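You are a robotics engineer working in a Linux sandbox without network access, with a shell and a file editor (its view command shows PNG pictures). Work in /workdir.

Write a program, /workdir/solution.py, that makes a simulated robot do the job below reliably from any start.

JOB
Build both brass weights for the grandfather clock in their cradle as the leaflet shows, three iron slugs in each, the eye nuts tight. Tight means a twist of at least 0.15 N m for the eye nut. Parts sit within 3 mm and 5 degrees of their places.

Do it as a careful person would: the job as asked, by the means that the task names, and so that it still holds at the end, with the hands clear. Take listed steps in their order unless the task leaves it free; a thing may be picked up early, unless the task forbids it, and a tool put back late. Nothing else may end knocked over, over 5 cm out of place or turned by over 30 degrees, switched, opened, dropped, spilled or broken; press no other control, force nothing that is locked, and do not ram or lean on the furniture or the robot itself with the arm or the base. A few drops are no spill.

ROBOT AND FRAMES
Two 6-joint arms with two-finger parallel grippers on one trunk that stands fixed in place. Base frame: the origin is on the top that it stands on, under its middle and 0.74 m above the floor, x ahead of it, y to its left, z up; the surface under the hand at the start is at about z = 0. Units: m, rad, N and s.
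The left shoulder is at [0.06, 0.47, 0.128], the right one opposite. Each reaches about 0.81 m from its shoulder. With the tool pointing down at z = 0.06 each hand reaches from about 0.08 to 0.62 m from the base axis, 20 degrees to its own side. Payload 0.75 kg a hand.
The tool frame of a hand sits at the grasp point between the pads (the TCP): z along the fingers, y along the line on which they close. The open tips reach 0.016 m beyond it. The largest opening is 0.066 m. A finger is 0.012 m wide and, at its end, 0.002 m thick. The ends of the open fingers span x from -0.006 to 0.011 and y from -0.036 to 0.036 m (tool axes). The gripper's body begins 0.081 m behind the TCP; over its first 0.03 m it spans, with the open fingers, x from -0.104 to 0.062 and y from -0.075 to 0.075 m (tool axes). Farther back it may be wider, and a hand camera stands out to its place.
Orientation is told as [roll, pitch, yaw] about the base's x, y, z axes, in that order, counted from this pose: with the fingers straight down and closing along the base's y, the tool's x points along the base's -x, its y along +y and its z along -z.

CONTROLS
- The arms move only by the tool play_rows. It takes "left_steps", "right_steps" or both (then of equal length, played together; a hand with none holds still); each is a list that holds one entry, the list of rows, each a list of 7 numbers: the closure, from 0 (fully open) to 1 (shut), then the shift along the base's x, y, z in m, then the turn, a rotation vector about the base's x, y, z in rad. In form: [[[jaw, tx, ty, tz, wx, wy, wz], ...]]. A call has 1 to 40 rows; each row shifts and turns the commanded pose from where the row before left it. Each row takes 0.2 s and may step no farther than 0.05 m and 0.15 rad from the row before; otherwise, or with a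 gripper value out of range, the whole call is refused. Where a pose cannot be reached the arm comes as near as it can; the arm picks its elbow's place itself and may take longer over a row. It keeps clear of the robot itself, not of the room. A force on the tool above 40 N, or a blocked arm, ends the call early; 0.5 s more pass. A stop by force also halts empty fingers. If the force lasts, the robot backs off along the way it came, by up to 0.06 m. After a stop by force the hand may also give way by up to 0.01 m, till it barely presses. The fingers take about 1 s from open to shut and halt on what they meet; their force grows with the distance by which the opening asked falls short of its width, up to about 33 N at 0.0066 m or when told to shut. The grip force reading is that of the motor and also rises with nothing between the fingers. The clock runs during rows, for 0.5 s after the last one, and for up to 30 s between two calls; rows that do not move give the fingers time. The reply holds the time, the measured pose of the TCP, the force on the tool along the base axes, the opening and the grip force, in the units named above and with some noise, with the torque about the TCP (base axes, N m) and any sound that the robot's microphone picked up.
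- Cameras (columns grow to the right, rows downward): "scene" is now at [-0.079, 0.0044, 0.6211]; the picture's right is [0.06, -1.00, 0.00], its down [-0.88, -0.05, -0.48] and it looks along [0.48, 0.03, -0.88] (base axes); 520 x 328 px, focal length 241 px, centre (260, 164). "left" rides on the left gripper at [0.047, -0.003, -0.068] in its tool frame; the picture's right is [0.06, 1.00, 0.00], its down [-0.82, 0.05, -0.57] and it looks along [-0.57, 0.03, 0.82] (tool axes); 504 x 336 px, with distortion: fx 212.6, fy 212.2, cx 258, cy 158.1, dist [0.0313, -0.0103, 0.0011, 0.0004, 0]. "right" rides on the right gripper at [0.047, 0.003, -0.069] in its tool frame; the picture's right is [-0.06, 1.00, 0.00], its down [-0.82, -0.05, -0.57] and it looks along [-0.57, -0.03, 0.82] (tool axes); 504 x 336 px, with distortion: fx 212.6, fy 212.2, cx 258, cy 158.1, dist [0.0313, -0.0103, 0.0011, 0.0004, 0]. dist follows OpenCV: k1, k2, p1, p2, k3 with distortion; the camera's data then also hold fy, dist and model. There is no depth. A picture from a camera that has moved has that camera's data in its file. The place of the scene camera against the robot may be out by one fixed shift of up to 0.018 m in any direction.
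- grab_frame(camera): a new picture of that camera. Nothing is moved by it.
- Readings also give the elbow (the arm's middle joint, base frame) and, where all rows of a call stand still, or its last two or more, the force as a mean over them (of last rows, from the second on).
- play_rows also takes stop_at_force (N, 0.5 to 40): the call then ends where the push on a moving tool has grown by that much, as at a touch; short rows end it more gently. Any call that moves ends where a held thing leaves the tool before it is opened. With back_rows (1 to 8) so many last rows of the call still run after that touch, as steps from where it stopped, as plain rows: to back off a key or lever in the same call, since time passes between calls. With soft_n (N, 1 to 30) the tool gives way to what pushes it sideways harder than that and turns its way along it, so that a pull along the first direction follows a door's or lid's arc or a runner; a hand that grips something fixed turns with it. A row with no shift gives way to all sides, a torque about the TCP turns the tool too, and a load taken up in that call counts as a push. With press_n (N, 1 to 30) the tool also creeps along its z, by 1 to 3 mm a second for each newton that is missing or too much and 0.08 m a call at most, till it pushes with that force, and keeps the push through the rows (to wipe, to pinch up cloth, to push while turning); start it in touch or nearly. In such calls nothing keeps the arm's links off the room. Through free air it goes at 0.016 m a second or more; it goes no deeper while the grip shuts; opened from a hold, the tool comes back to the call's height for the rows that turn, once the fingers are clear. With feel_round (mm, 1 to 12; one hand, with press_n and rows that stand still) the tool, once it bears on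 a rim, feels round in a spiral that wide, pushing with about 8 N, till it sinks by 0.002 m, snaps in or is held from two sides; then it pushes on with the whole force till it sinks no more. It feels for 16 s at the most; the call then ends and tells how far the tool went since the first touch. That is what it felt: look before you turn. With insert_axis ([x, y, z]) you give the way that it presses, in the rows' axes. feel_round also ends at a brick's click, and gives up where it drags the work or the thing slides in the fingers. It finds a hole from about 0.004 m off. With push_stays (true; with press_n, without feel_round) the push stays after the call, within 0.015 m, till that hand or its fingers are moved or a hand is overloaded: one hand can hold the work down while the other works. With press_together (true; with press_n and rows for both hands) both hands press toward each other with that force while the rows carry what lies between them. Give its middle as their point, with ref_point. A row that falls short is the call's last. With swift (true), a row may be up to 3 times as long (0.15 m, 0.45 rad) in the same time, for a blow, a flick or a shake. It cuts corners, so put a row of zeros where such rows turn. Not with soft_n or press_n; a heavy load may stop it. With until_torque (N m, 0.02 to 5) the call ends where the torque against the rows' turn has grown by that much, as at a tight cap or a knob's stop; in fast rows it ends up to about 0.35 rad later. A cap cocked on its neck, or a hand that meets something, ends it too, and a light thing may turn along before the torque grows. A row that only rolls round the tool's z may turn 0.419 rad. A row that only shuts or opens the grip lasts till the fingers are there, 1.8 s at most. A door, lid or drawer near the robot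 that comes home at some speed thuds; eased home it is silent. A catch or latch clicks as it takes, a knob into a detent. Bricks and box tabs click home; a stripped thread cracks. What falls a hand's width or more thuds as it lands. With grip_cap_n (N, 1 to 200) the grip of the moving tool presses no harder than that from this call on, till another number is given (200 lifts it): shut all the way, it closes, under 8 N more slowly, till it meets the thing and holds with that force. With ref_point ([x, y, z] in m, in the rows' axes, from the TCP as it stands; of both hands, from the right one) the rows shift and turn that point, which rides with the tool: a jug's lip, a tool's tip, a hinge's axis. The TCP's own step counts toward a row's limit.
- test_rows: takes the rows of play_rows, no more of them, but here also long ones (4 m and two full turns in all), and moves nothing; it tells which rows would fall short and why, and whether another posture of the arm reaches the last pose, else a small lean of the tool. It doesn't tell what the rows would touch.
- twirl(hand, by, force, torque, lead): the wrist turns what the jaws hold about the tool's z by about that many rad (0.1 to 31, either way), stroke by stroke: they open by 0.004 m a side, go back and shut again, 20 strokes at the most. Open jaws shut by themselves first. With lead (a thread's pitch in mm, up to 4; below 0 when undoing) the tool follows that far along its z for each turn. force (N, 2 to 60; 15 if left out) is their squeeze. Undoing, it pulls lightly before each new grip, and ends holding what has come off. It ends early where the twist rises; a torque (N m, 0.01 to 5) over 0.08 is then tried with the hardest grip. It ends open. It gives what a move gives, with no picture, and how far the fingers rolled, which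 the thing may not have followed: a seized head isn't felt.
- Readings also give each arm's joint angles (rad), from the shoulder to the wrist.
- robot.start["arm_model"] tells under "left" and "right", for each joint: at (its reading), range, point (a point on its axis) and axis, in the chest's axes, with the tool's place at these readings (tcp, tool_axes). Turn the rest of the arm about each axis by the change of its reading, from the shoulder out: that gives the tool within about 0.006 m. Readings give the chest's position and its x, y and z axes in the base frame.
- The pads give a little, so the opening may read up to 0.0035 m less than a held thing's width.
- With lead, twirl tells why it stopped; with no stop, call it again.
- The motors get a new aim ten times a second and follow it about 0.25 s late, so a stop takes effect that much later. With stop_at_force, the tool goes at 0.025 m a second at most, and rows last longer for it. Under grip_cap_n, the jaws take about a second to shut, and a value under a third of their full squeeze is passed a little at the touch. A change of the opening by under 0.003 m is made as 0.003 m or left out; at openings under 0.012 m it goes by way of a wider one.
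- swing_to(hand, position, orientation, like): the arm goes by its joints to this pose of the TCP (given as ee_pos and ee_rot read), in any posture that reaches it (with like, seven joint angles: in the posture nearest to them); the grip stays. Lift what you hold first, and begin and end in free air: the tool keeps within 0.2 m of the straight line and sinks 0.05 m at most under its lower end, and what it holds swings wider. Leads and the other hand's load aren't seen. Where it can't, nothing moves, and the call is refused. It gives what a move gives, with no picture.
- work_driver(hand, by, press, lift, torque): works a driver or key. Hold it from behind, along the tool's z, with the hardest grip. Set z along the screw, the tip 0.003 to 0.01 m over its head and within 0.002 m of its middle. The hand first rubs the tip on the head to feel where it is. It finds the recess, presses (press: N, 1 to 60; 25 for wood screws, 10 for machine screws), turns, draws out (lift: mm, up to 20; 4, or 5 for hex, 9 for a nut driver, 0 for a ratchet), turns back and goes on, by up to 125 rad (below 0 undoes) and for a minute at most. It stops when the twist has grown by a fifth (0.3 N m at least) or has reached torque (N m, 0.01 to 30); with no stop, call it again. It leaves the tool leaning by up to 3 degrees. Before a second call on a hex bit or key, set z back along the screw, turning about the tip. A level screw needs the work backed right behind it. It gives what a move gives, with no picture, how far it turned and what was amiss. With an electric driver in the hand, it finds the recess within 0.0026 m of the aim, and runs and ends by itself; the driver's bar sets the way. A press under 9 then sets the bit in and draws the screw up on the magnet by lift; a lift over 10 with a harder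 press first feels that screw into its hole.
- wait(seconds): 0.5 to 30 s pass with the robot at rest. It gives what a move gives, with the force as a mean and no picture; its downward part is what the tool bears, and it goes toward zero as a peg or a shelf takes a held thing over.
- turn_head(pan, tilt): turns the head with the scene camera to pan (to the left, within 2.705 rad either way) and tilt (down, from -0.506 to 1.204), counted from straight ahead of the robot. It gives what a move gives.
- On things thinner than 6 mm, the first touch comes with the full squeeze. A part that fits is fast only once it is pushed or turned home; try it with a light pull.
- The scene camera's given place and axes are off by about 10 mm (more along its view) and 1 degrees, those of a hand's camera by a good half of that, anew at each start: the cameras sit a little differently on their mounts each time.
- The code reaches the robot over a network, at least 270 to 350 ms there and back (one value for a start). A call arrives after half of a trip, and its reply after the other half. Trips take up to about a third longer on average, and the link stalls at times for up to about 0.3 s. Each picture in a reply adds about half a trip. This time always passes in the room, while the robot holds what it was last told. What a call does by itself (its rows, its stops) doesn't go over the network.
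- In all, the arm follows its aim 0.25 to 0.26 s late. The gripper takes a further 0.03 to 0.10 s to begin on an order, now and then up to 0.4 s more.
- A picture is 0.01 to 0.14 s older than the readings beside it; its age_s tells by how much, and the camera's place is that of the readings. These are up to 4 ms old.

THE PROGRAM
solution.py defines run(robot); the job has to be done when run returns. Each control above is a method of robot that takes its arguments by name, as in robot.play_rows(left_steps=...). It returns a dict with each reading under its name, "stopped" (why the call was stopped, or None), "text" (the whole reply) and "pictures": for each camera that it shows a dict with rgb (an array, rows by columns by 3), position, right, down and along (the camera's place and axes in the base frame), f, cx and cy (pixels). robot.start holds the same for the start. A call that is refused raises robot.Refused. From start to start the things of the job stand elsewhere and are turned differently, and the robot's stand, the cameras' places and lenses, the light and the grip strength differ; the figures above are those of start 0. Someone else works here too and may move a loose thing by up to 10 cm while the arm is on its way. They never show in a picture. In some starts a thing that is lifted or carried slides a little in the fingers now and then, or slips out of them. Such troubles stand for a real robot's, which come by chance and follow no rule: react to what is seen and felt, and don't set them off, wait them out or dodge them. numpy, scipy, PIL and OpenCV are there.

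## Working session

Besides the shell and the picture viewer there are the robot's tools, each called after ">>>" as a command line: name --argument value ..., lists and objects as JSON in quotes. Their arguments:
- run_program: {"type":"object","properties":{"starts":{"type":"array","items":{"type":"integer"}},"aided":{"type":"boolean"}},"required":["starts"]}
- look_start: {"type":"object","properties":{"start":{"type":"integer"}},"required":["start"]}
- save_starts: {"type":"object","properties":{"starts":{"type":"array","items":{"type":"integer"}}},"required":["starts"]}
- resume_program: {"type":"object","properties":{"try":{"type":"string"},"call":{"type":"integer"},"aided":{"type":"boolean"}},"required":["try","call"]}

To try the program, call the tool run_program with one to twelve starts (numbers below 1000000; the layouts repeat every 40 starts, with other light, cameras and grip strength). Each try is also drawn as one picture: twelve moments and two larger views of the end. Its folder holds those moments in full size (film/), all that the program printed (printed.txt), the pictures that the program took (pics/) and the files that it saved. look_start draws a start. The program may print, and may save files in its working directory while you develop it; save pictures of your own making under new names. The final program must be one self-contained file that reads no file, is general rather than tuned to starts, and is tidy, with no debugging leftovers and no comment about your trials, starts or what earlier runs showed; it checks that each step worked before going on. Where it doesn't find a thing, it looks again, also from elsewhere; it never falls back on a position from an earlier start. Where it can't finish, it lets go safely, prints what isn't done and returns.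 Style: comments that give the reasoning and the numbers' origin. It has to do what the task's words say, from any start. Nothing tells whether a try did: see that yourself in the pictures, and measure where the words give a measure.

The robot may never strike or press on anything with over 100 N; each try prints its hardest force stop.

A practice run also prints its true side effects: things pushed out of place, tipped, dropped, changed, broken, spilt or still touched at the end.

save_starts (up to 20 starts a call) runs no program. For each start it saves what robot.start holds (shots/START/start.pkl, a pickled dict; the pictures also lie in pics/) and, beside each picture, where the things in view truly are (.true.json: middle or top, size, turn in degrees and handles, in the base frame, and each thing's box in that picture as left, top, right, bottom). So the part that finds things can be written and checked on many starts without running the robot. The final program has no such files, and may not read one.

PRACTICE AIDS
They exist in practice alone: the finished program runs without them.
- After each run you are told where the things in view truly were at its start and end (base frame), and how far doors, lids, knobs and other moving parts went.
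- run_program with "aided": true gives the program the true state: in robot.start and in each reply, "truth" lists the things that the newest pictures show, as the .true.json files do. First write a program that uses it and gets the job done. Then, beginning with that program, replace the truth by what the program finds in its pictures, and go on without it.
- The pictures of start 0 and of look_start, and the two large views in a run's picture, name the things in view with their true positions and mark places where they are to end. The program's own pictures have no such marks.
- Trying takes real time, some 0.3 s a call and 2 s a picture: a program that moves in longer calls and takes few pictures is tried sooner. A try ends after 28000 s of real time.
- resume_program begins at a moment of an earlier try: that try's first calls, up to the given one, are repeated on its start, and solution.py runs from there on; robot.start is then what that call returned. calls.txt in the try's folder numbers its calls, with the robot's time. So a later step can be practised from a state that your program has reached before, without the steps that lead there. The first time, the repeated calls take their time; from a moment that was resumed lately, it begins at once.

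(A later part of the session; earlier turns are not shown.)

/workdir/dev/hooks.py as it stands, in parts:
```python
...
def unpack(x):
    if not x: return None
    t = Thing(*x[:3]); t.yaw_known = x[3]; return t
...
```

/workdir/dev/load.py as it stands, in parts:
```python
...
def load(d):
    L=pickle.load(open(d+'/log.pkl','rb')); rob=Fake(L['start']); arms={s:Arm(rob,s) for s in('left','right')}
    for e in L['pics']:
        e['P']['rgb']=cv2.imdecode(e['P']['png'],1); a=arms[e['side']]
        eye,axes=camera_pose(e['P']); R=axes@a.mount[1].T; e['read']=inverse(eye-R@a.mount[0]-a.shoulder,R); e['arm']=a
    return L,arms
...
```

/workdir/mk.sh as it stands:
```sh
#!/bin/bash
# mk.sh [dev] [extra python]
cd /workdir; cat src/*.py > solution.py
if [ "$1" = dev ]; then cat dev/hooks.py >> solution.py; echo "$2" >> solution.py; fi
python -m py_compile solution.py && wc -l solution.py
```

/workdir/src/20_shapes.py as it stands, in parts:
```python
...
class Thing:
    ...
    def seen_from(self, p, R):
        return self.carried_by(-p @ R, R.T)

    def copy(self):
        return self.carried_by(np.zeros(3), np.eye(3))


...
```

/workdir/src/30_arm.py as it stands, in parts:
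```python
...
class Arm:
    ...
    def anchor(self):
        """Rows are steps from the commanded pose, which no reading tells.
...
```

View /workdir/pics/dbg.png

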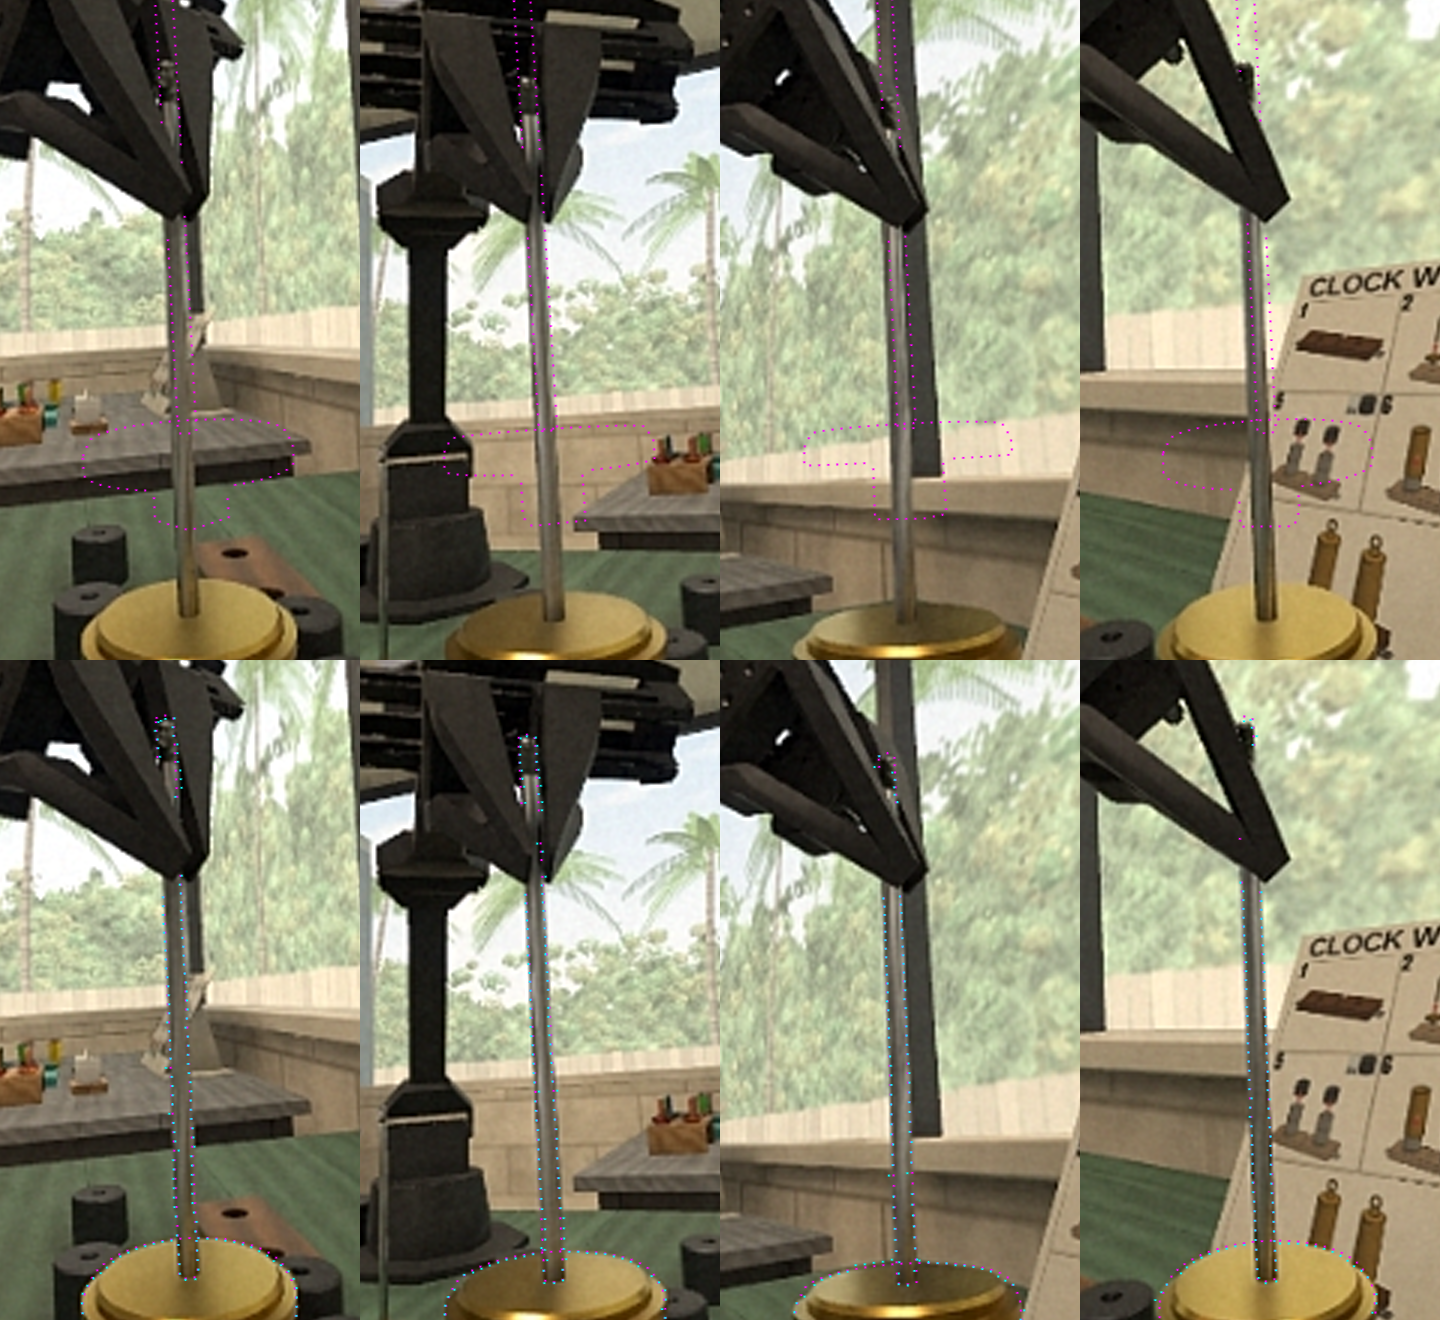

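```bash
cd /workdir; cat > /tmp/extra.py <<'E'
RESUME=('043_start263',54)
_restore=restore
def restore(robot,C):
    job=_restore(robot,C); a=job.arms[0]
    for arm in job.arms: arm.reply=robot.start
    s=max((t for t in job.scene.loose if t.kind=='spindle'),key=lambda t:t.p[0]); job.scene.loose.remove(s)
    b=[e for e in pickle.load(open('/workdir/runs/043_start263/log.pkl','rb'))['events'] if e[0]=='before'][0]
    a.held=unpack(b[2]).seen_from(*b[3]); a.jaw=1.0
    for arm in job.arms: arm.anchor()
    return job
E
./mk.sh dev "$(cat /tmp/extra.py)"
```

```text
2307 solution.py
```

>>> resume_program --try "042_start263" --call 72 --aided false

```text
start 263: the program ran to its end; ended at 1783 s after 839 calls; force stops 0; side effects: none; picture: runs/044_start263/film.png
truly, at the start (base frame, m): weight spindle middle [0.173, 0.207, 0.087], turned -26.0 degrees; iron slug middle [0.373, 0.382, 0.021], turned -169.0 degrees; iron slug middle [0.228, 0.326, 0.021], turned -162.0 degrees; iron slug middle [0.478, 0.1, 0.021], turned 7.0 degrees; brass shell middle [0.543, -0.341, 0.069], turned -120.0 degrees; brass top middle [0.338, -0.165, 0.008], turned 146.0 degrees; weight spindle middle [0.635, 0.32, 0.087], turned -12.0 degrees; iron slug middle [0.36, 0.244, 0.021], turned 117.0 degrees; iron slug middle [0.307, 0.141, 0.021], turned 10.0 degrees; iron slug middle [0.483, 0.177, 0.021], turned 27.0 degrees; brass shell middle [0.501, -0.155, 0.069], turned 158.0 degrees; brass top middle [0.241, -0.014, 0.008], turned 162.0 degrees; eye nut middle [0.32, -0.275, 0.006], turned 42.0 degrees; eye nut middle [0.174, -0.115, 0.006], turned -71.0 degrees; leaflet middle [0.678, -0.006, 0.133], turned -90.0 degrees; parts board middle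 [0.49, 0.31, 0.009], turned -90.0 degrees
truly, at the end (base frame, m): brass shell middle [0.38, -0.03, 0.098], turned -134.0 degrees; brass top middle [0.38, -0.03, 0.168], turned 12.0 degrees; weight spindle middle [0.38, -0.03, 0.097], turned -3.0 degrees; brass shell middle [0.38, 0.091, 0.098], turned -160.0 degrees; brass top middle [0.38, 0.09, 0.168], turned -177.0 degrees; eye nut middle [0.38, -0.03, 0.197], turned 152.0 degrees; eye nut middle [0.38, 0.09, 0.197], turned 61.0 degrees; parts board middle [0.49, 0.31, 0.009], turned -90.0 degrees
Trying again, as the spindle has slid along in the fingers.
Trying again, as a slug is not where it was.
Trying again, as the left arm was stopped: stopped in row 4 (left hand): the held thing left the tool; the commanded pose is now the measured one.
Nut 1 took 0.43 N m.
Nut 2 took 0.46 N m.
Weight 1: done.
Weight 2: done.
clock 1783.1 calls 839 cpu 62
```

```bash
cd /workdir; ./mk.sh; awk 'length>120' solution.py | wc -l; grep -n -i -E "start [0-9]|trial|earlier run|debug|truth|open\(|pickle" solution.py; cp -r src bak/src_j; diff bak/solution_11of12.py solution.py
```

```text
2162 solution.py
0
1101c1101
<         part.p = part.p - slide * UP
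---
>         part.p = part.p - slide * part.R[:, 2]
1108,1110c1108,1116
<     guesses = [(slide, swivel) for slide in (0, 0.005, 0.01) for swivel in (0, -5, 5, -12, 12, -20, 20)]
<     counts = [attempt(*guess)[0] for guess in guesses]
<     return attempt(*guesses[np.argmax(np.array(counts) >= max(counts) - 0.05 * abs(max(counts)))])[1:]
---
>     # A part mostly slides by a few millimetres, but a tall one has room for far more.
>     for farthest in (0.012, max(0.6 * held.height, 0.022)):
>         guesses = [(slide, swivel) for slide in np.arange(0, farthest, 0.005)
>                    for swivel in (0, -5, 5, -12, 12, -20, 20)]
>         counts = np.array([attempt(*guess)[0] for guess in guesses])
>         _, share, part, things = attempt(*guesses[np.argmax(counts >= counts.max() - 0.05 * abs(counts.max()))])
>         if share > 0.45:
>             break
>     return share, part, things
1730c1736,1738
<         arm.held = part.seen_from(p, R)
---
>         before, arm.held = arm.held, part.seen_from(p, R)
>         if abs((arm.held.middle - before.middle) @ before.R[:, 2]) > 0.015:  # the views and the way no longer suit
>             raise Trouble(f"the {part.kind} has slid along in the fingers")
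2051c2059
<             if holder.held.kind != kind:
---
>             if holder.held.kind != kind or self.setbacks % 4 == 3:  # a new grip after three failures
```

>>> run_program --starts '[320,327,339,348,357]' --aided false

```text
start 320: the program ran to its end; ended at 1732 s after 936 calls; force stops 0; side effects: none; picture: runs/045_start320/film.png
truly, at the start (base frame, m): weight spindle middle [0.492, 0.39, 0.087], turned 69.0 degrees; iron slug middle [0.176, 0.237, 0.021], turned 1.0 degrees; iron slug middle [0.269, 0.456, 0.021], turned -2.0 degrees; iron slug middle [0.162, 0.009, 0.021], turned 44.0 degrees; brass shell middle [0.364, -0.131, 0.069], turned -153.0 degrees; brass top middle [0.351, -0.426, 0.008], turned -176.0 degrees; weight spindle middle [0.161, 0.117, 0.087], turned -7.0 degrees; iron slug middle [-0.003, 0.132, 0.021], turned -163.0 degrees; iron slug middle [0.257, 0.262, 0.021], turned -21.0 degrees; iron slug middle [0.383, -0.034, 0.021], turned -166.0 degrees; brass shell middle [0.429, -0.305, 0.069], turned -112.0 degrees; brass top middle [0.103, -0.121, 0.008], turned 139.0 degrees; eye nut middle [0.208, -0.379, 0.006], turned -3.0 degrees; eye nut middle [0.193, -0.086, 0.006], turned -96.0 degrees; parts board middle [0.39, 0.26, 0.009], turned -90.0 degrees; leaflet middle [0.558, 0.03, 0.133], turned -91.0 degrees
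truly, at the end (base frame, m): weight spindle middle [0.28, -0.08, 0.097], turned 86.0 degrees; brass shell middle [0.28, 0.04, 0.098], turned 137.0 degrees; brass top middle [0.28, 0.04, 0.168], turned 117.0 degrees; brass shell middle [0.28, -0.08, 0.098], turned -94.0 degrees; brass top middle [0.28, -0.08, 0.168], turned -113.0 degrees; eye nut middle [0.28, 0.04, 0.197], turned 49.0 degrees; eye nut middle [0.28, -0.08, 0.197], turned 16.0 degrees; parts board middle [0.39, 0.26, 0.009], turned -90.0 degrees
Trying again, as the right arm was stopped: a pose was out of reach.
Nut 1 took 0.56 N m.
Nut 2 took 0.46 N m.
Weight 1: done.
Weight 2: done.

start 327: the program ran to its end; ended at 1750 s after 941 calls; force stops 0; side effects: none; picture: runs/045_start327/film.png
truly, at the start (base frame, m): weight spindle middle [0.487, 0.02, 0.087], turned 122.0 degrees; iron slug middle [0.239, -0.073, 0.021], turned 6.0 degrees; iron slug middle [0.165, 0.202, 0.021], turned 125.0 degrees; iron slug middle [0.23, -0.166, 0.021], turned -45.0 degrees; brass shell middle [0.518, -0.286, 0.069], turned 163.0 degrees; brass top middle [0.305, -0.265, 0.008], turned 101.0 degrees; weight spindle middle [0.488, -0.157, 0.087], turned 82.0 degrees; iron slug middle [0.378, 0.135, 0.021], turned -93.0 degrees; iron slug middle [0.25, 0.155, 0.021], turned -49.0 degrees; iron slug middle [0.27, 0.269, 0.021], turned 54.0 degrees; brass shell middle [0.403, -0.46, 0.069], turned 52.0 degrees; brass top middle [0.12, -0.23, 0.008], turned 51.0 degrees; eye nut middle [0.086, -0.333, 0.006], turned 30.0 degrees; eye nut middle [0.31, -0.427, 0.006], turned -14.0 degrees; parts board middle [0.49, 0.16, 0.009], turned -90.0 degrees; leaflet middle [0.679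, -0.12, 0.133], turned -90.0 degrees
truly, at the end (base frame, m): weight spindle middle [0.38, -0.06, 0.097], turned 86.0 degrees; brass shell middle [0.38, -0.18, 0.098], turned 179.0 degrees; brass top middle [0.38, -0.06, 0.168], turned 143.0 degrees; weight spindle middle [0.38, -0.18, 0.097], turned 177.0 degrees; brass shell middle [0.38, -0.059, 0.098], turned -173.0 degrees; brass top middle [0.38, -0.18, 0.168], turned 21.0 degrees; eye nut middle [0.38, -0.06, 0.197], turned 38.0 degrees; eye nut middle [0.38, -0.18, 0.197], turned 158.0 degrees
Nut 1 took 0.47 N m.
Nut 2 took 0.37 N m.
Weight 1: done.
Weight 2: done.

start 339: the program ran to its end; ended at 1988 s after 995 calls; force stops 0; side effects: none; picture: runs/045_start339/film.png
truly, at the start (base frame, m): weight spindle middle [0.211, 0.494, 0.076], turned -71.0 degrees; iron slug middle [0.19, 0.005, 0.021], turned -51.0 degrees; iron slug middle [0.32, 0.269, 0.021], turned -106.0 degrees; iron slug middle [0.258, 0.098, 0.021], turned -113.0 degrees; brass shell middle [0.153, -0.34, 0.069], turned -142.0 degrees; brass top middle [0.517, -0.145, 0.008], turned -53.0 degrees; weight spindle middle [0.591, 0.347, 0.087], turned 42.0 degrees; iron slug middle [0.4, 0.168, 0.021], turned 171.0 degrees; iron slug middle [0.238, 0.193, 0.021], turned -8.0 degrees; iron slug middle [0.377, 0.398, 0.021], turned -14.0 degrees; brass shell middle [0.578, -0.343, 0.069], turned 115.0 degrees; brass top middle [0.319, -0.259, 0.008], turned 91.0 degrees; eye nut middle [0.315, -0.101, 0.006], turned 159.0 degrees; eye nut middle [0.436, -0.473, 0.006], turned 133.0 degrees; parts board middle [0.49, 0.26, 0.009], turned -90.0 degrees
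truly, at the end (base frame, m): weight spindle middle [0.38, -0.08, 0.097], turned 86.0 degrees; brass shell middle [0.381, -0.08, 0.098], turned -59.0 degrees; brass top middle [0.379, 0.04, 0.168], turned -8.0 degrees; brass shell middle [0.38, 0.04, 0.098], turned 49.0 degrees; brass top middle [0.381, -0.08, 0.168], turned -124.0 degrees; eye nut middle [0.38, 0.04, 0.197], turned 52.0 degrees; eye nut middle [0.38, -0.08, 0.197], turned 158.0 degrees; parts board middle [0.49, 0.26, 0.009], turned -90.0 degrees
Trying again, as the spindle needs another grip.
Trying again, as a slug is not where it was.
Nut 2 took 0.34 N m.
Nut 1 took 0.55 N m.
Weight 1: done.
Weight 2: done.

start 348: the simulator could not run this start; take another

start 357: the program ran to its end; ended at 3016 s after 885 calls; force stops 0; side effects: cw foot0 on the floor; picture: runs/045_start357/film.png
truly, at the start (base frame, m): weight spindle middle [0.359, 0.482, 0.076], turned 26.0 degrees; iron slug middle [0.273, 0.221, 0.021], turned 158.0 degrees; iron slug middle [0.525, 0.163, 0.021], turned 91.0 degrees; iron slug middle [0.266, 0.373, 0.021], turned 3.0 degrees; brass shell middle [0.472, -0.076, 0.069], turned 31.0 degrees; brass top middle [0.313, -0.145, 0.008], turned -176.0 degrees; weight spindle middle [0.504, 0.017, 0.087], turned -26.0 degrees; iron slug middle [0.181, 0.234, 0.021], turned -56.0 degrees; iron slug middle [0.221, 0.464, 0.021], turned 169.0 degrees; iron slug middle [0.201, 0.087, 0.021], turned -83.0 degrees; brass shell middle [0.15, -0.119, 0.069], turned 72.0 degrees; brass top middle [0.217, -0.376, 0.008], turned -39.0 degrees; eye nut middle [0.337, -0.257, 0.006], turned 155.0 degrees; eye nut middle [0.246, -0.102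, 0.006], turned 91.0 degrees; parts board middle [0.438, 0.35, 0.009], turned -73.0 degrees; leaflet middle [0.671, 0.022, 0.133], turned -89.0 degrees
truly, at the end (base frame, m): iron slug middle [0.273, 0.221, 0.021], turned 158.0 degrees; iron slug middle [0.525, 0.163, 0.021], turned 91.0 degrees; iron slug middle [0.266, 0.373, 0.021], turned 3.0 degrees; brass shell middle [0.481, -0.08, 0.069], turned 31.0 degrees; brass top middle [0.313, -0.145, 0.008], turned -176.0 degrees; weight spindle middle [0.504, 0.017, 0.087], turned -26.0 degrees; iron slug middle [0.181, 0.234, 0.021], turned -56.0 degrees; iron slug middle [0.221, 0.464, 0.021], turned 169.0 degrees; iron slug middle [0.201, 0.087, 0.021], turned -83.0 degrees; brass shell middle [0.15, -0.119, 0.069], turned 72.0 degrees; brass top middle [0.217, -0.376, 0.008], turned -39.0 degrees; eye nut middle [0.337, -0.257, 0.006], turned 155.0 degrees; eye nut middle [0.246, -0.102, 0.006], turned 91.0 degrees; parts board middle [0.438, 0.35, 0.009], turned -73.0 degrees
Trying again, as the spindle in the hand cannot be made out.
Trying again, as the spindle in the hand cannot be made out.
Trying again, as the spindle in the hand cannot be made out.
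Trying again, as a spindle is not where it was.
Trying again, as nowhere to be seen: spindle.
Trying again, as nowhere to be seen: spindle.
Trying again, as nowhere to be seen: spindle.
Trying again, as nowhere to be seen: spindle.
Trying again, as nowhere to be seen: spindle.
Trying again, as nowhere to be seen: spindle.
Trying again, as nowhere to be seen: spindle.
Trying again, as nowhere to be seen: spindle.
Trying again, as nowhere to be seen: spindle.
Giving up, as nowhere to be seen: spindle.
Weight 1: not done: spindle, slug, slug, slug, shell, top, nut.
Weight 2: not done: spindle, slug, slug, slug, shell, top, nut.
```

```bash
cd /workdir; sed -n 54,150p runs/045_start357/calls.txt | tr '\n' ';'; ls runs/045_start357/pics/*.png | xargs -n1 basename | sed -n 28,75p | tr '\n' ' '; ls runs/045_start357/film
```

```text
54 120.9 s play_rows;55 154.4 s play_rows;56 154.8 s grab_frame;57 158.7 s play_rows;58 159.1 s grab_frame;59 161.0 s play_rows;60 162.3 s play_rows;61 163.6 s play_rows;62 165.1 s play_rows;63 166.5 s play_rows;64 168.0 s play_rows;65 169.5 s play_rows;66 170.9 s play_rows;67 172.5 s play_rows;68 173.9 s play_rows;69 175.3 s play_rows;70 176.6 s play_rows;71 178.1 s play_rows;72 180.2 s play_rows;73 188.5 s play_rows;74 193.0 s play_rows;75 193.3 s grab_frame;76 197.3 s play_rows;77 197.7 s grab_frame;78 204.4 s play_rows;79 204.8 s grab_frame;80 207.3 s play_rows;81 207.7 s grab_frame;82 208.2 s grab_frame;83 228.7 s play_rows;84 237.0 s play_rows;85 237.3 s grab_frame;86 240.0 s play_rows;87 240.3 s grab_frame;88 249.4 s play_rows;89 251.3 s play_rows;90 251.7 s grab_frame;91 260.8 s play_rows;92 262.8 s play_rows;93 263.1 s grab_frame;94 263.8 s grab_frame;95 281.4 s play_rows;96 285.5 s play_rows;97 285.9 s grab_frame;98 289.9 s play_rows;99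 290.3 s grab_frame;100 298.5 s play_rows;101 298.9 s grab_frame;102 304.6 s play_rows;103 305.0 s grab_frame;104 305.6 s grab_frame;105 327.1 s play_rows;106 333.5 s play_rows;107 335.2 s play_rows;108 336.8 s play_rows;109 338.6 s play_rows;110 340.2 s play_rows;111 341.9 s play_rows;112 343.6 s play_rows;113 344.8 s play_rows;114 346.1 s play_rows;115 347.6 s play_rows;116 349.9 s play_rows;117 351.5 s play_rows;118 355.4 s play_rows;119 355.8 s grab_frame;120 362.6 s play_rows;121 367.4 s play_rows;122 367.7 s grab_frame;123 375.1 s play_rows;124 375.5 s grab_frame;125 380.4 s play_rows;126 384.0 s play_rows;127 384.4 s grab_frame;128 390.0 s play_rows;129 390.4 s grab_frame;130 394.2 s play_rows;131 394.7 s grab_frame;132 401.5 s play_rows;133 401.9 s grab_frame;134 410.2 s play_rows;135 410.6 s grab_frame;136 420.5 s play_rows;137 420.9 s grab_frame;138 427.5 s play_rows;139 427.9 s grab_frame;140 436.1 s play_rows;141 436.4 s grab_frame;142 444.3 s play_rows;143 444.7 s grab_frame;144 450.4 s play_rows;145 450.8 s grab_frame;146 454.6 s play_rows;147 455.0 s grab_frame;148 461.0 s play_rows;149 461.4 s grab_frame;150 467.6 s play_rows;075_left.png 077_left.png 097_right.png 099_right.png 102_right.png 104_right.png 105_left.png 109_right.png 111_right.png 115_right.png 119_right.png 120_left.png 124_right.png 126_right.png 129_right.png 131_right.png 132_left.png 149_left.png 153_right.png 155_right.png 158_left.png 161_left.png 163_left.png 165_left.png 167_left.png 170_left.png 172_left.png 174_left.png 177_left.png 179_left.png 181_left.png 183_left.png 185_left.png 188_left.png 191_right.png 193_right.png 196_right.png 198_right.png 200_right.png 202_right.png 206_left.png 208_left.png 210_left.png 212_left.png 215_left.png 217_left.png 220_right.png 222_right.png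 00_0s.png
01_51s.png
02_106s.png
03_229s.png
04_390s.png
05_627s.png
06_1057s.png
07_1308s.png
08_1626s.png
09_2016s.png
10_2489s.png
11_3016s.png
```

View /workdir/runs/045_start357/film.png

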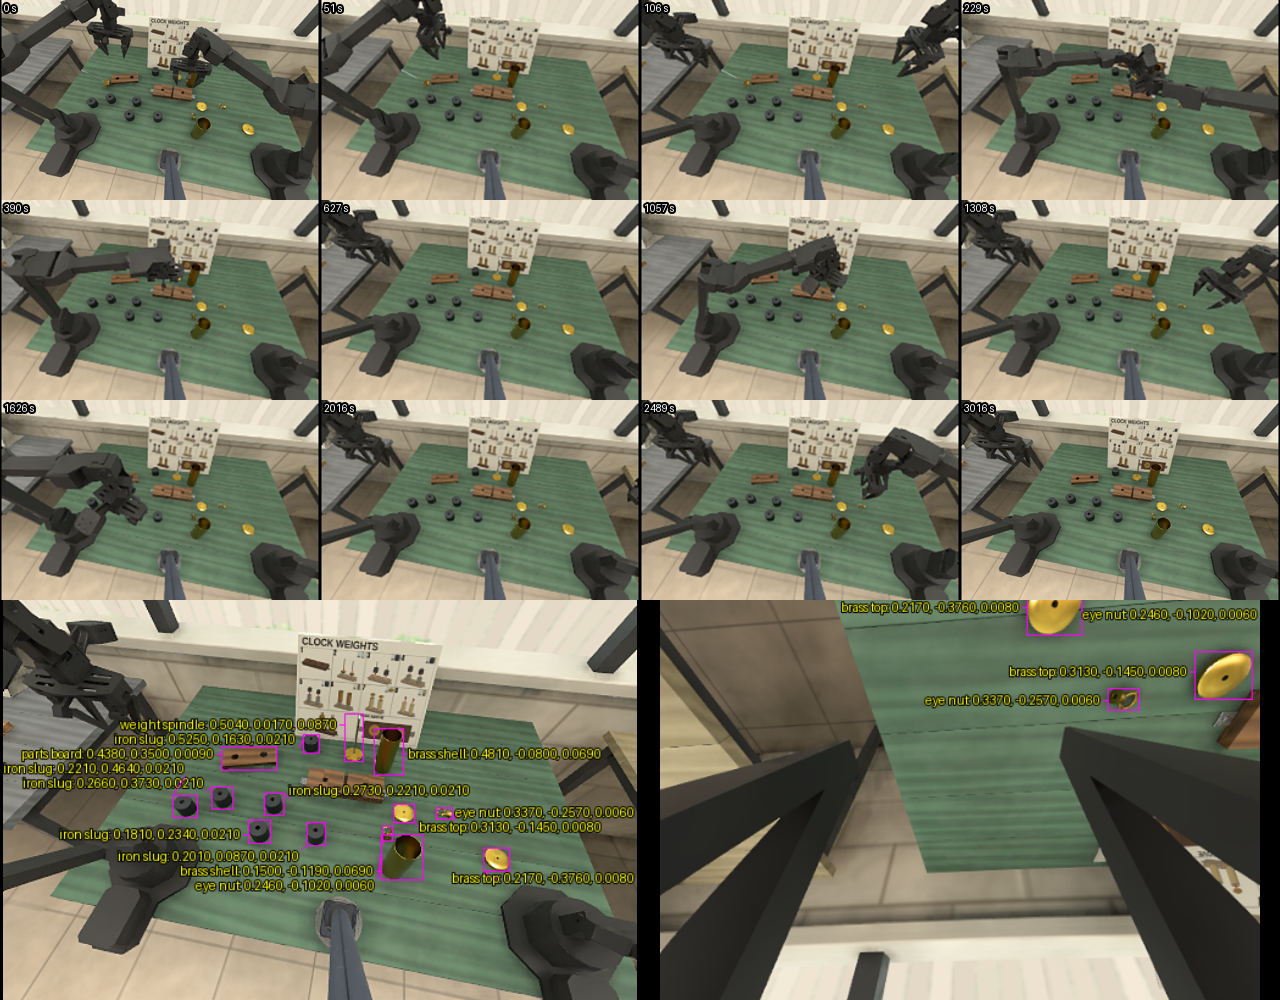

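```bash
cd /workdir; python - <<'E'
import cv2,numpy as np
d='runs/045_start357/pics/'
n=['075_left','077_left','097_right','099_right','102_right','104_right','105_left','109_right','124_right','149_left','153_right','155_right']
ims=[cv2.putText(cv2.imread(d+x+'.png')[::-1,::-1].copy(),x,(5,20),0,.6,(0,0,255),2) for x in n]
cv2.imwrite('pics/dbg.png',np.vstack([np.hstack(ims[i:i+3]) for i in range(0,12,3)]))
E
grep -n "GRIPS" -B8 -A22 src/60_plan.py | sed -n 1,110p
```

```text
1-
2-
3-# ------------------------------------------------------------------ planning
4-# The grips on each part, as (tilt of the fingers from its axis, height on the
5-# axis, how far beyond the TCP that lies).
6-# A slant lets the rod pass in front of the hand. The flat tops and the nuts are
7-# taken with the very fingertips. The grips at 90 degrees and more are for a part
8-# that has tipped over, and only serve to lay it down more handily.
9:GRIPS = {"spindle": [(tilt, 0.09, 0.004) for tilt in (40, 52, 64, -52)] + [(100, 0.05, 0.004), (-100, 0.05, 0.004)],
10-         "slug": [(0, 0.026, 0.002), (17, 0.026, 0.002), (32, 0.026, 0.002), (42, 0.026, 0.002),
11-                  (51, 0.027, 0.003), (59, 0.031, 0.003), (-48, 0.027, 0.003), (90, 0.021, 0.002), (-90, 0.021, 0.002)],
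12-         "shell": [(tilt, 0.115, 0.003) for tilt in (15, 32, 45, 58, -48)] + [(90, 0.069, 0.003), (-90, 0.069, 0.003)],
13-         "top": [(tilt, 0.0105, 0.012) for tilt in (0, 18, 32, 42)],
14-         "nut": [(tilt, 0.0072, 0.0115) for tilt in (60, 74, 86, -60, -74, -86, 0, 30)]}
15-SPINS = rad(np.arange(0, 360, 10))
16-# A pose scores up to 1 with ample room all round, and 0 where it just fails.
17-GOOD_ENOUGH, EASY = 0.15, 0.35
18-DRAG_RISE = 0.1  # where the fingers shut and open for dragging: above the foot of an arm's base
19-
20-
21-def pre_opening(kind):
22-    return min(WIDTH[kind] + 0.024, FULL_OPENING)
23-
24-
25-def grip_poses(part):
26-    """Tool poses (grips x spins) that hold a part where it is."""
27:    tilt, height, beyond = np.array(GRIPS[part.kind]).T[..., None]
28-    R = part.R @ attitude(SPINS, rad(tilt))
29-    return part.along(height[..., None]) - beyond[..., None] * R[..., 2] - PAD_MIDDLE * R[..., 0], R
30-
31-
32-def spins_of(part):
33-    """The turns about its own axis that make no difference to a grip on a part.
34-    A lying nut is taken across its eye, a standing one flat to it."""
35-    if part.kind == "nut" and (part.yaw_known or not part.upright):
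36-        return SPINS[9 * part.upright::18]
37-    return SPINS
38-
39-
40-def rest_poses(part, spot):
41-    """Ways to put a part down: on its foot, and a nut or a part that has tipped
42-    over also on its side, facing any way."""
43-    tilt, up_axis = LYING.get(part.kind, (0, 0))
44-    azimuths = SPINS[::4] if part.kind == "nut" or tilt and part.R[2, 2] < 0.3 else []
45-    return [resting(part.kind, spot, rad(tilt), up_axis, azimuth) for azimuth in azimuths] + [Thing(part.kind, spot)]
46-
47-
48-def carrying_poses(held, p, R):
49-    """Tool poses that bring a held part to the place p with the axes R."""
```

View /workdir/pics/dbg.png

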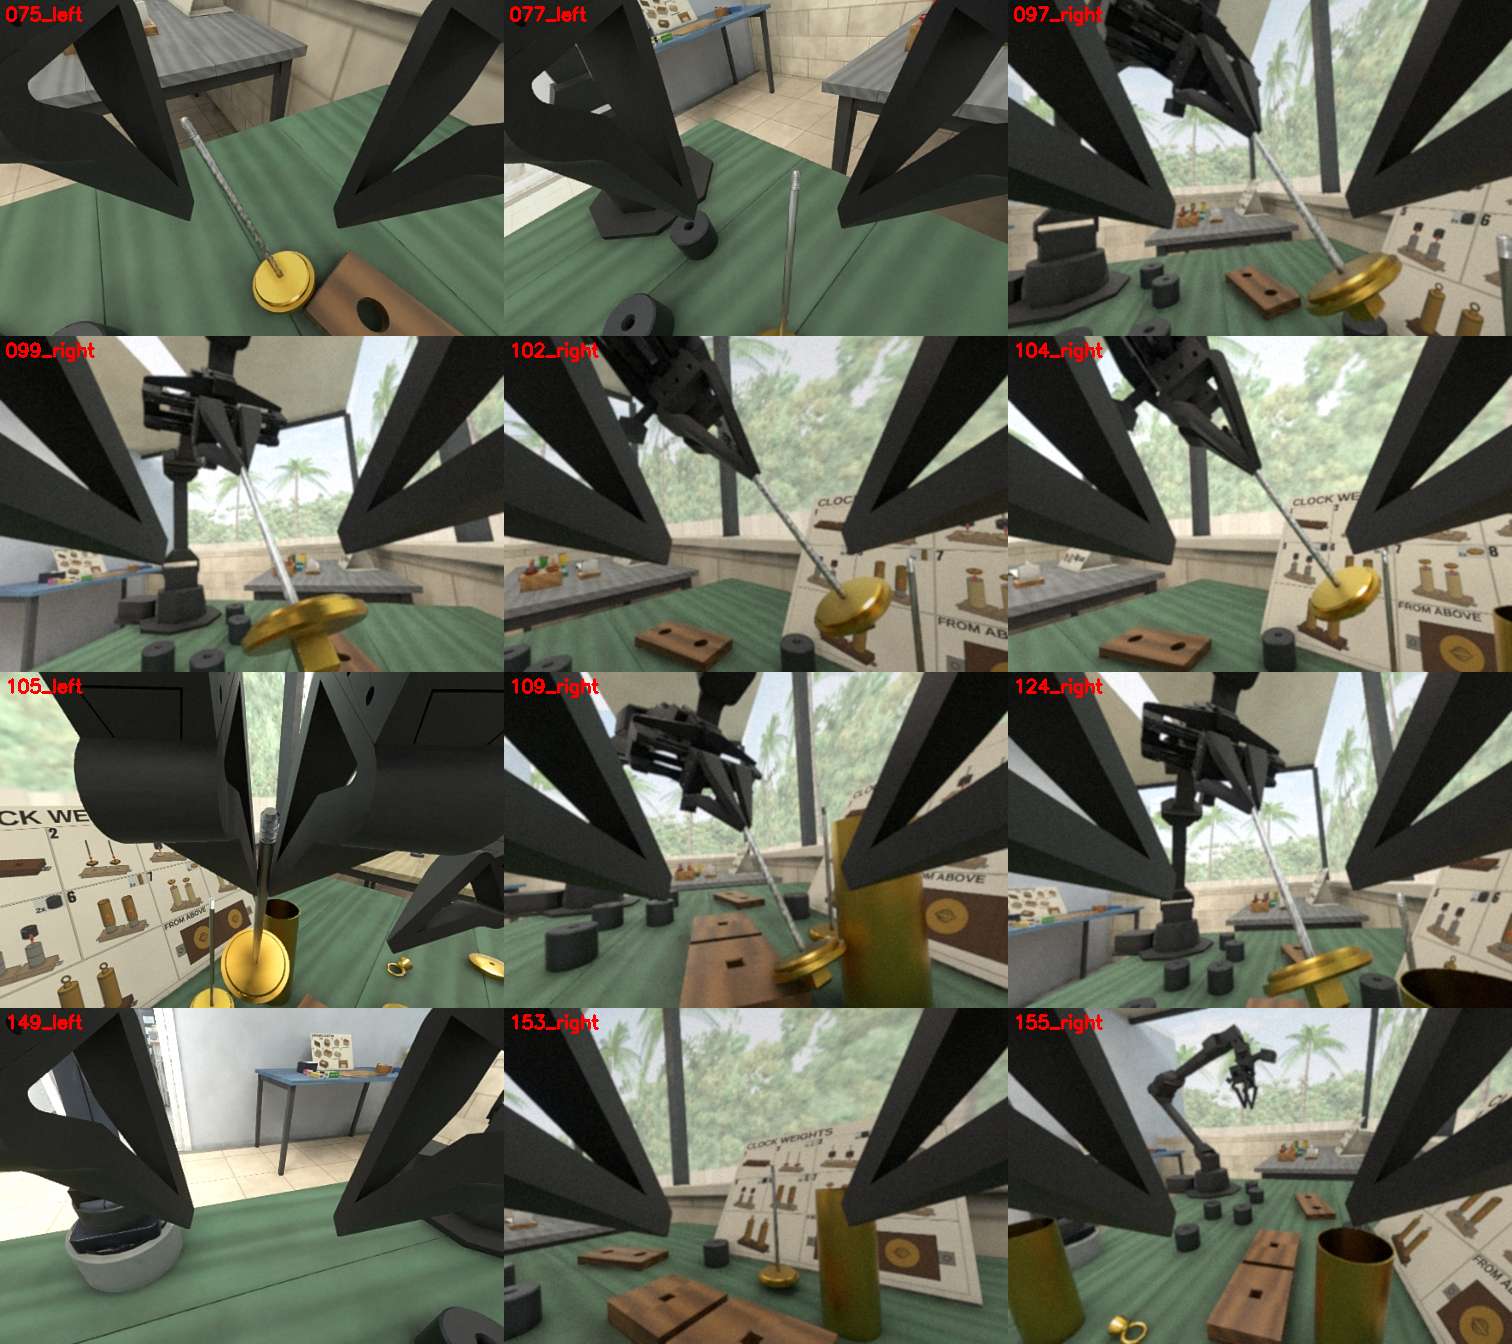

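```bash
cd /workdir; sed -n 1,125p src/20_shapes.py; grep -H "measure spindle" runs/03[5-9]*/diag.txt | grep -E "share (-|0\.[0-5])" | cut -c1-220
```

```text
# -------------------------------------------------------------------- shapes
# Sizes were measured in close pictures. A thing is made of convex pieces, each
# with its material and its corners; the origin is in the middle of its foot.
MARKS = ("hole", "face")  # these pieces have no body, and are only seen from above


def lathe(*rims, corners=40):
    """Corners of a turned piece, from its rims (radius, height)."""
    ring = heading((np.arange(corners) + 0.5) * 2 * np.pi / corners)
    return np.vstack([r * ring + z * UP for r, z in rims])


def block(width, length, low, high, y=0.0):
    return np.array([(i * width / 2, y + j * length / 2, z)
                     for i in (-1, 1) for j in (-1, 1) for z in (low, high)])


SOCKET_OFFSET = 0.06  # each socket from the cradle's middle, along its length
BOARD_HOLES = np.array([(0, y, 0.008) for y in (-0.046, 0.046)])  # 0.023 m wide; halfway down them
CRADLE_TOP = 0.024
RING_MIDDLE, RING_RADIUS, WIRE_RADIUS = 0.0275, 0.0114, 0.0022
EYE = lathe(*[(RING_RADIUS + WIRE_RADIUS * np.cos(a), WIRE_RADIUS * np.sin(a))
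              for a in rad([-75, -38, 0, 38, 75])], corners=28) @ turn(1, np.pi / 2) + RING_MIDDLE * UP
PIECES = {
    "spindle": [("brass", block(0.014, 0.014, 0, 0.014)),
                ("brass", lathe((0.028, 0.0145), (0.028, 0.019), (0.0262, 0.0225))),
                ("steel", lathe((0.0025, 0.023), (0.0025, 0.175), corners=16))],
    "slug": [("iron", lathe((0.022, 0), (0.024, 0.002), (0.024, 0.04), (0.022, 0.042))),
             ("face", lathe((0.024, 0.04), (0.022, 0.042)))],
    "shell": [("brass", lathe((0.0274, 0), (0.0274, 0.138)))],
    "top": [("brass", lathe((0.024, 0), (0.028, 0.0075), (0.028, 0.013), (0.012, 0.015))),
            ("hole", lathe((0.0033, 0.0155), corners=16))],
    "nut": [("brass", lathe((0.0103, 0), (0.0103, 0.003), (0.007, 0.016))), ("brass", EYE)],
    "cradle": [("wood", block(0.083, 0.229, 0, CRADLE_TOP))]
    + [("hole", block(0.015, 0.015, CRADLE_TOP, CRADLE_TOP, y)) for y in (-SOCKET_OFFSET, SOCKET_OFFSET)],
    "board": [("wood", block(0.072, 0.170, 0, 0.018))],
    "leaflet": [("paper", block(0.193, 0.42, 0, 0.265))],
}
WEIGHT = {"spindle": 1.2, "slug": 5.7, "shell": 1.2, "top": 1.5, "nut": 0.4}  # N
WIDTH = {"spindle": 0.005, "slug": 0.048, "shell": 0.055, "top": 0.056, "nut": 0.02}  # where it is gripped
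# The leaflet's steps: what goes on, and how high its foot ends above the table.
STEPS = [("spindle", 0.010), ("slug", 0.033), ("slug", 0.075), ("slug", 0.117),
         ("shell", 0.029), ("top", 0.161), ("nut", 0.176)]
LAST_STEP = {kind: step for step, (kind, _) in enumerate(STEPS)}
ROD_TIP = 0.185
FULL_OPENING = 0.066
EMPTY = 0.001  # the most that shut fingers read with nothing between them
FINGERTIP = 0.016  # beyond the TCP
PAD_MIDDLE = 0.003  # beside the TCP, along the tool's x


def stack_pieces(steps):
    """What shows of a weight after so many steps. The boss is in its socket,
    the shell hides the slugs, and the eye may face any way."""
    eye = lathe((0.0145, 0.015), (0.0145, 0.048))
    pieces = [(material, (eye if corners is EYE else corners) + height * UP)
              for kind, height in STEPS[:steps] for material, corners in PIECES[kind]
              if material not in MARKS and (kind != "slug" or steps < 5)][1:]
    _, rod = pieces.pop(1)
    covered = max(corners[:, 2].max() for _, corners in pieces)
    return pieces + [("steel", np.maximum(rod, [-1, -1, covered]))] * int(covered < ROD_TIP)


PIECES |= {f"stack {steps}": stack_pieces(steps) for steps in range(1, len(STEPS) + 1)}


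class Solid:
    """A box, or a cylinder along its own z, given by its half sizes."""

    def __init__(self, centre, half, R=np.eye(3), cylinder=False):
        self.centre, self.half = np.array(centre, float), np.array(half, float)
        self.R, self.cylinder = R, cylinder

    def distance(self, points):
        local = np.abs((points - self.centre) @ self.R)
        if self.cylinder:
            local[..., 0] = np.hypot(local[..., 0], local[..., 1])
            local[..., 1] = 0
        over = local - self.half
        x, y, z = over[..., 0], over[..., 1], over[..., 2]
        outside = np.maximum(x, 0)**2 + np.maximum(y, 0)**2 + np.maximum(z, 0)**2
        return np.sqrt(outside) + np.minimum(np.maximum(np.maximum(x, y), z), 0)


def post(x, y, radius, height, R=np.eye(3)):
    return Solid(np.array([x, y, 0]) + R[:, 2] * height / 2, (radius, radius, height / 2), R, True)


TABLE = Solid((0, 0, -0.1), (2, 2, 0.1))
# The camera mast leans back from the origin to the head at (-0.08, 0, 0.62).
MAST = [post(0, 0, 0.055, 0.03), post(0, 0, 0.035, 0.72, turn(1, -0.128))]
# The arms' bases, as test_rows shows them: a wide foot, and the turret on it.
ARM_BASES = [post(0.065, y, r, h) for y in (-0.47, 0.47) for r, h in ((0.105, 0.085), (0.055, 0.19))]


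class Thing:
    """Something on the table, with the place and the axes of its foot."""

    def __init__(self, kind, p, R=np.eye(3)):
        self.kind, self.p, self.R = kind, np.array(p, float), R
        self.yaw_known = False  # of a nut's eye, or of a spindle's square boss, which its disc hides

    @property
    def upright(self):
        return self.R[2, 2] > 0.97

    @property
    def height(self):
        return max(corners[:, 2].max() for _, corners in PIECES[self.kind])

    @property
    def lowest(self):
        return min(corners[:, 2].min() for _, corners in self.pieces())

    @property
    def middle(self):
        return self.along(self.height / 2)

    def along(self, height):
        return self.p + self.R[:, 2] * height

    def pieces(self):
        return [(material, self.p + corners @ self.R.T) for material, corners in PIECES[self.kind]]
runs/036_start65/diag.txt:201 532    measure spindle [373.7, 23.2, 168.7] share -0.64 pics [60, 61] err [-5.8, -12.6, 2.0] tilt 3.4/0 yaw -9.8/-143.0
runs/036_start65/diag.txt:203 567    measure spindle [377.0, 33.8, 168.8] share 0.00 pics [62] err [-3.1, -2.0, -4.0] tilt 4.1/1 yaw -0.2/-133.0
runs/036_start65/diag.txt:205 601    measure spindle [377.2, 35.9, 170.0] share 0.00 pics [63] err [-4.7, -0.8, 1.3] tilt 3.7/0 yaw -29.9/-163.0
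runs/039_start65/diag.txt:135 323    measure spindle [376.0, 40.6, 161.4] share 0.35 pics [32, 33, 34, 35, 36] err [-4.7, 1.1, 26.9] tilt 0.4/1 yaw -69.9/103.0
runs/039_start65/diag.txt:142 348    measure spindle [376.7, 39.2, 107.0] share 0.33 pics [37, 38, 39] err [-5.5, 0.4, 24.5] tilt 0.2/0 yaw -0.1/152.0
```

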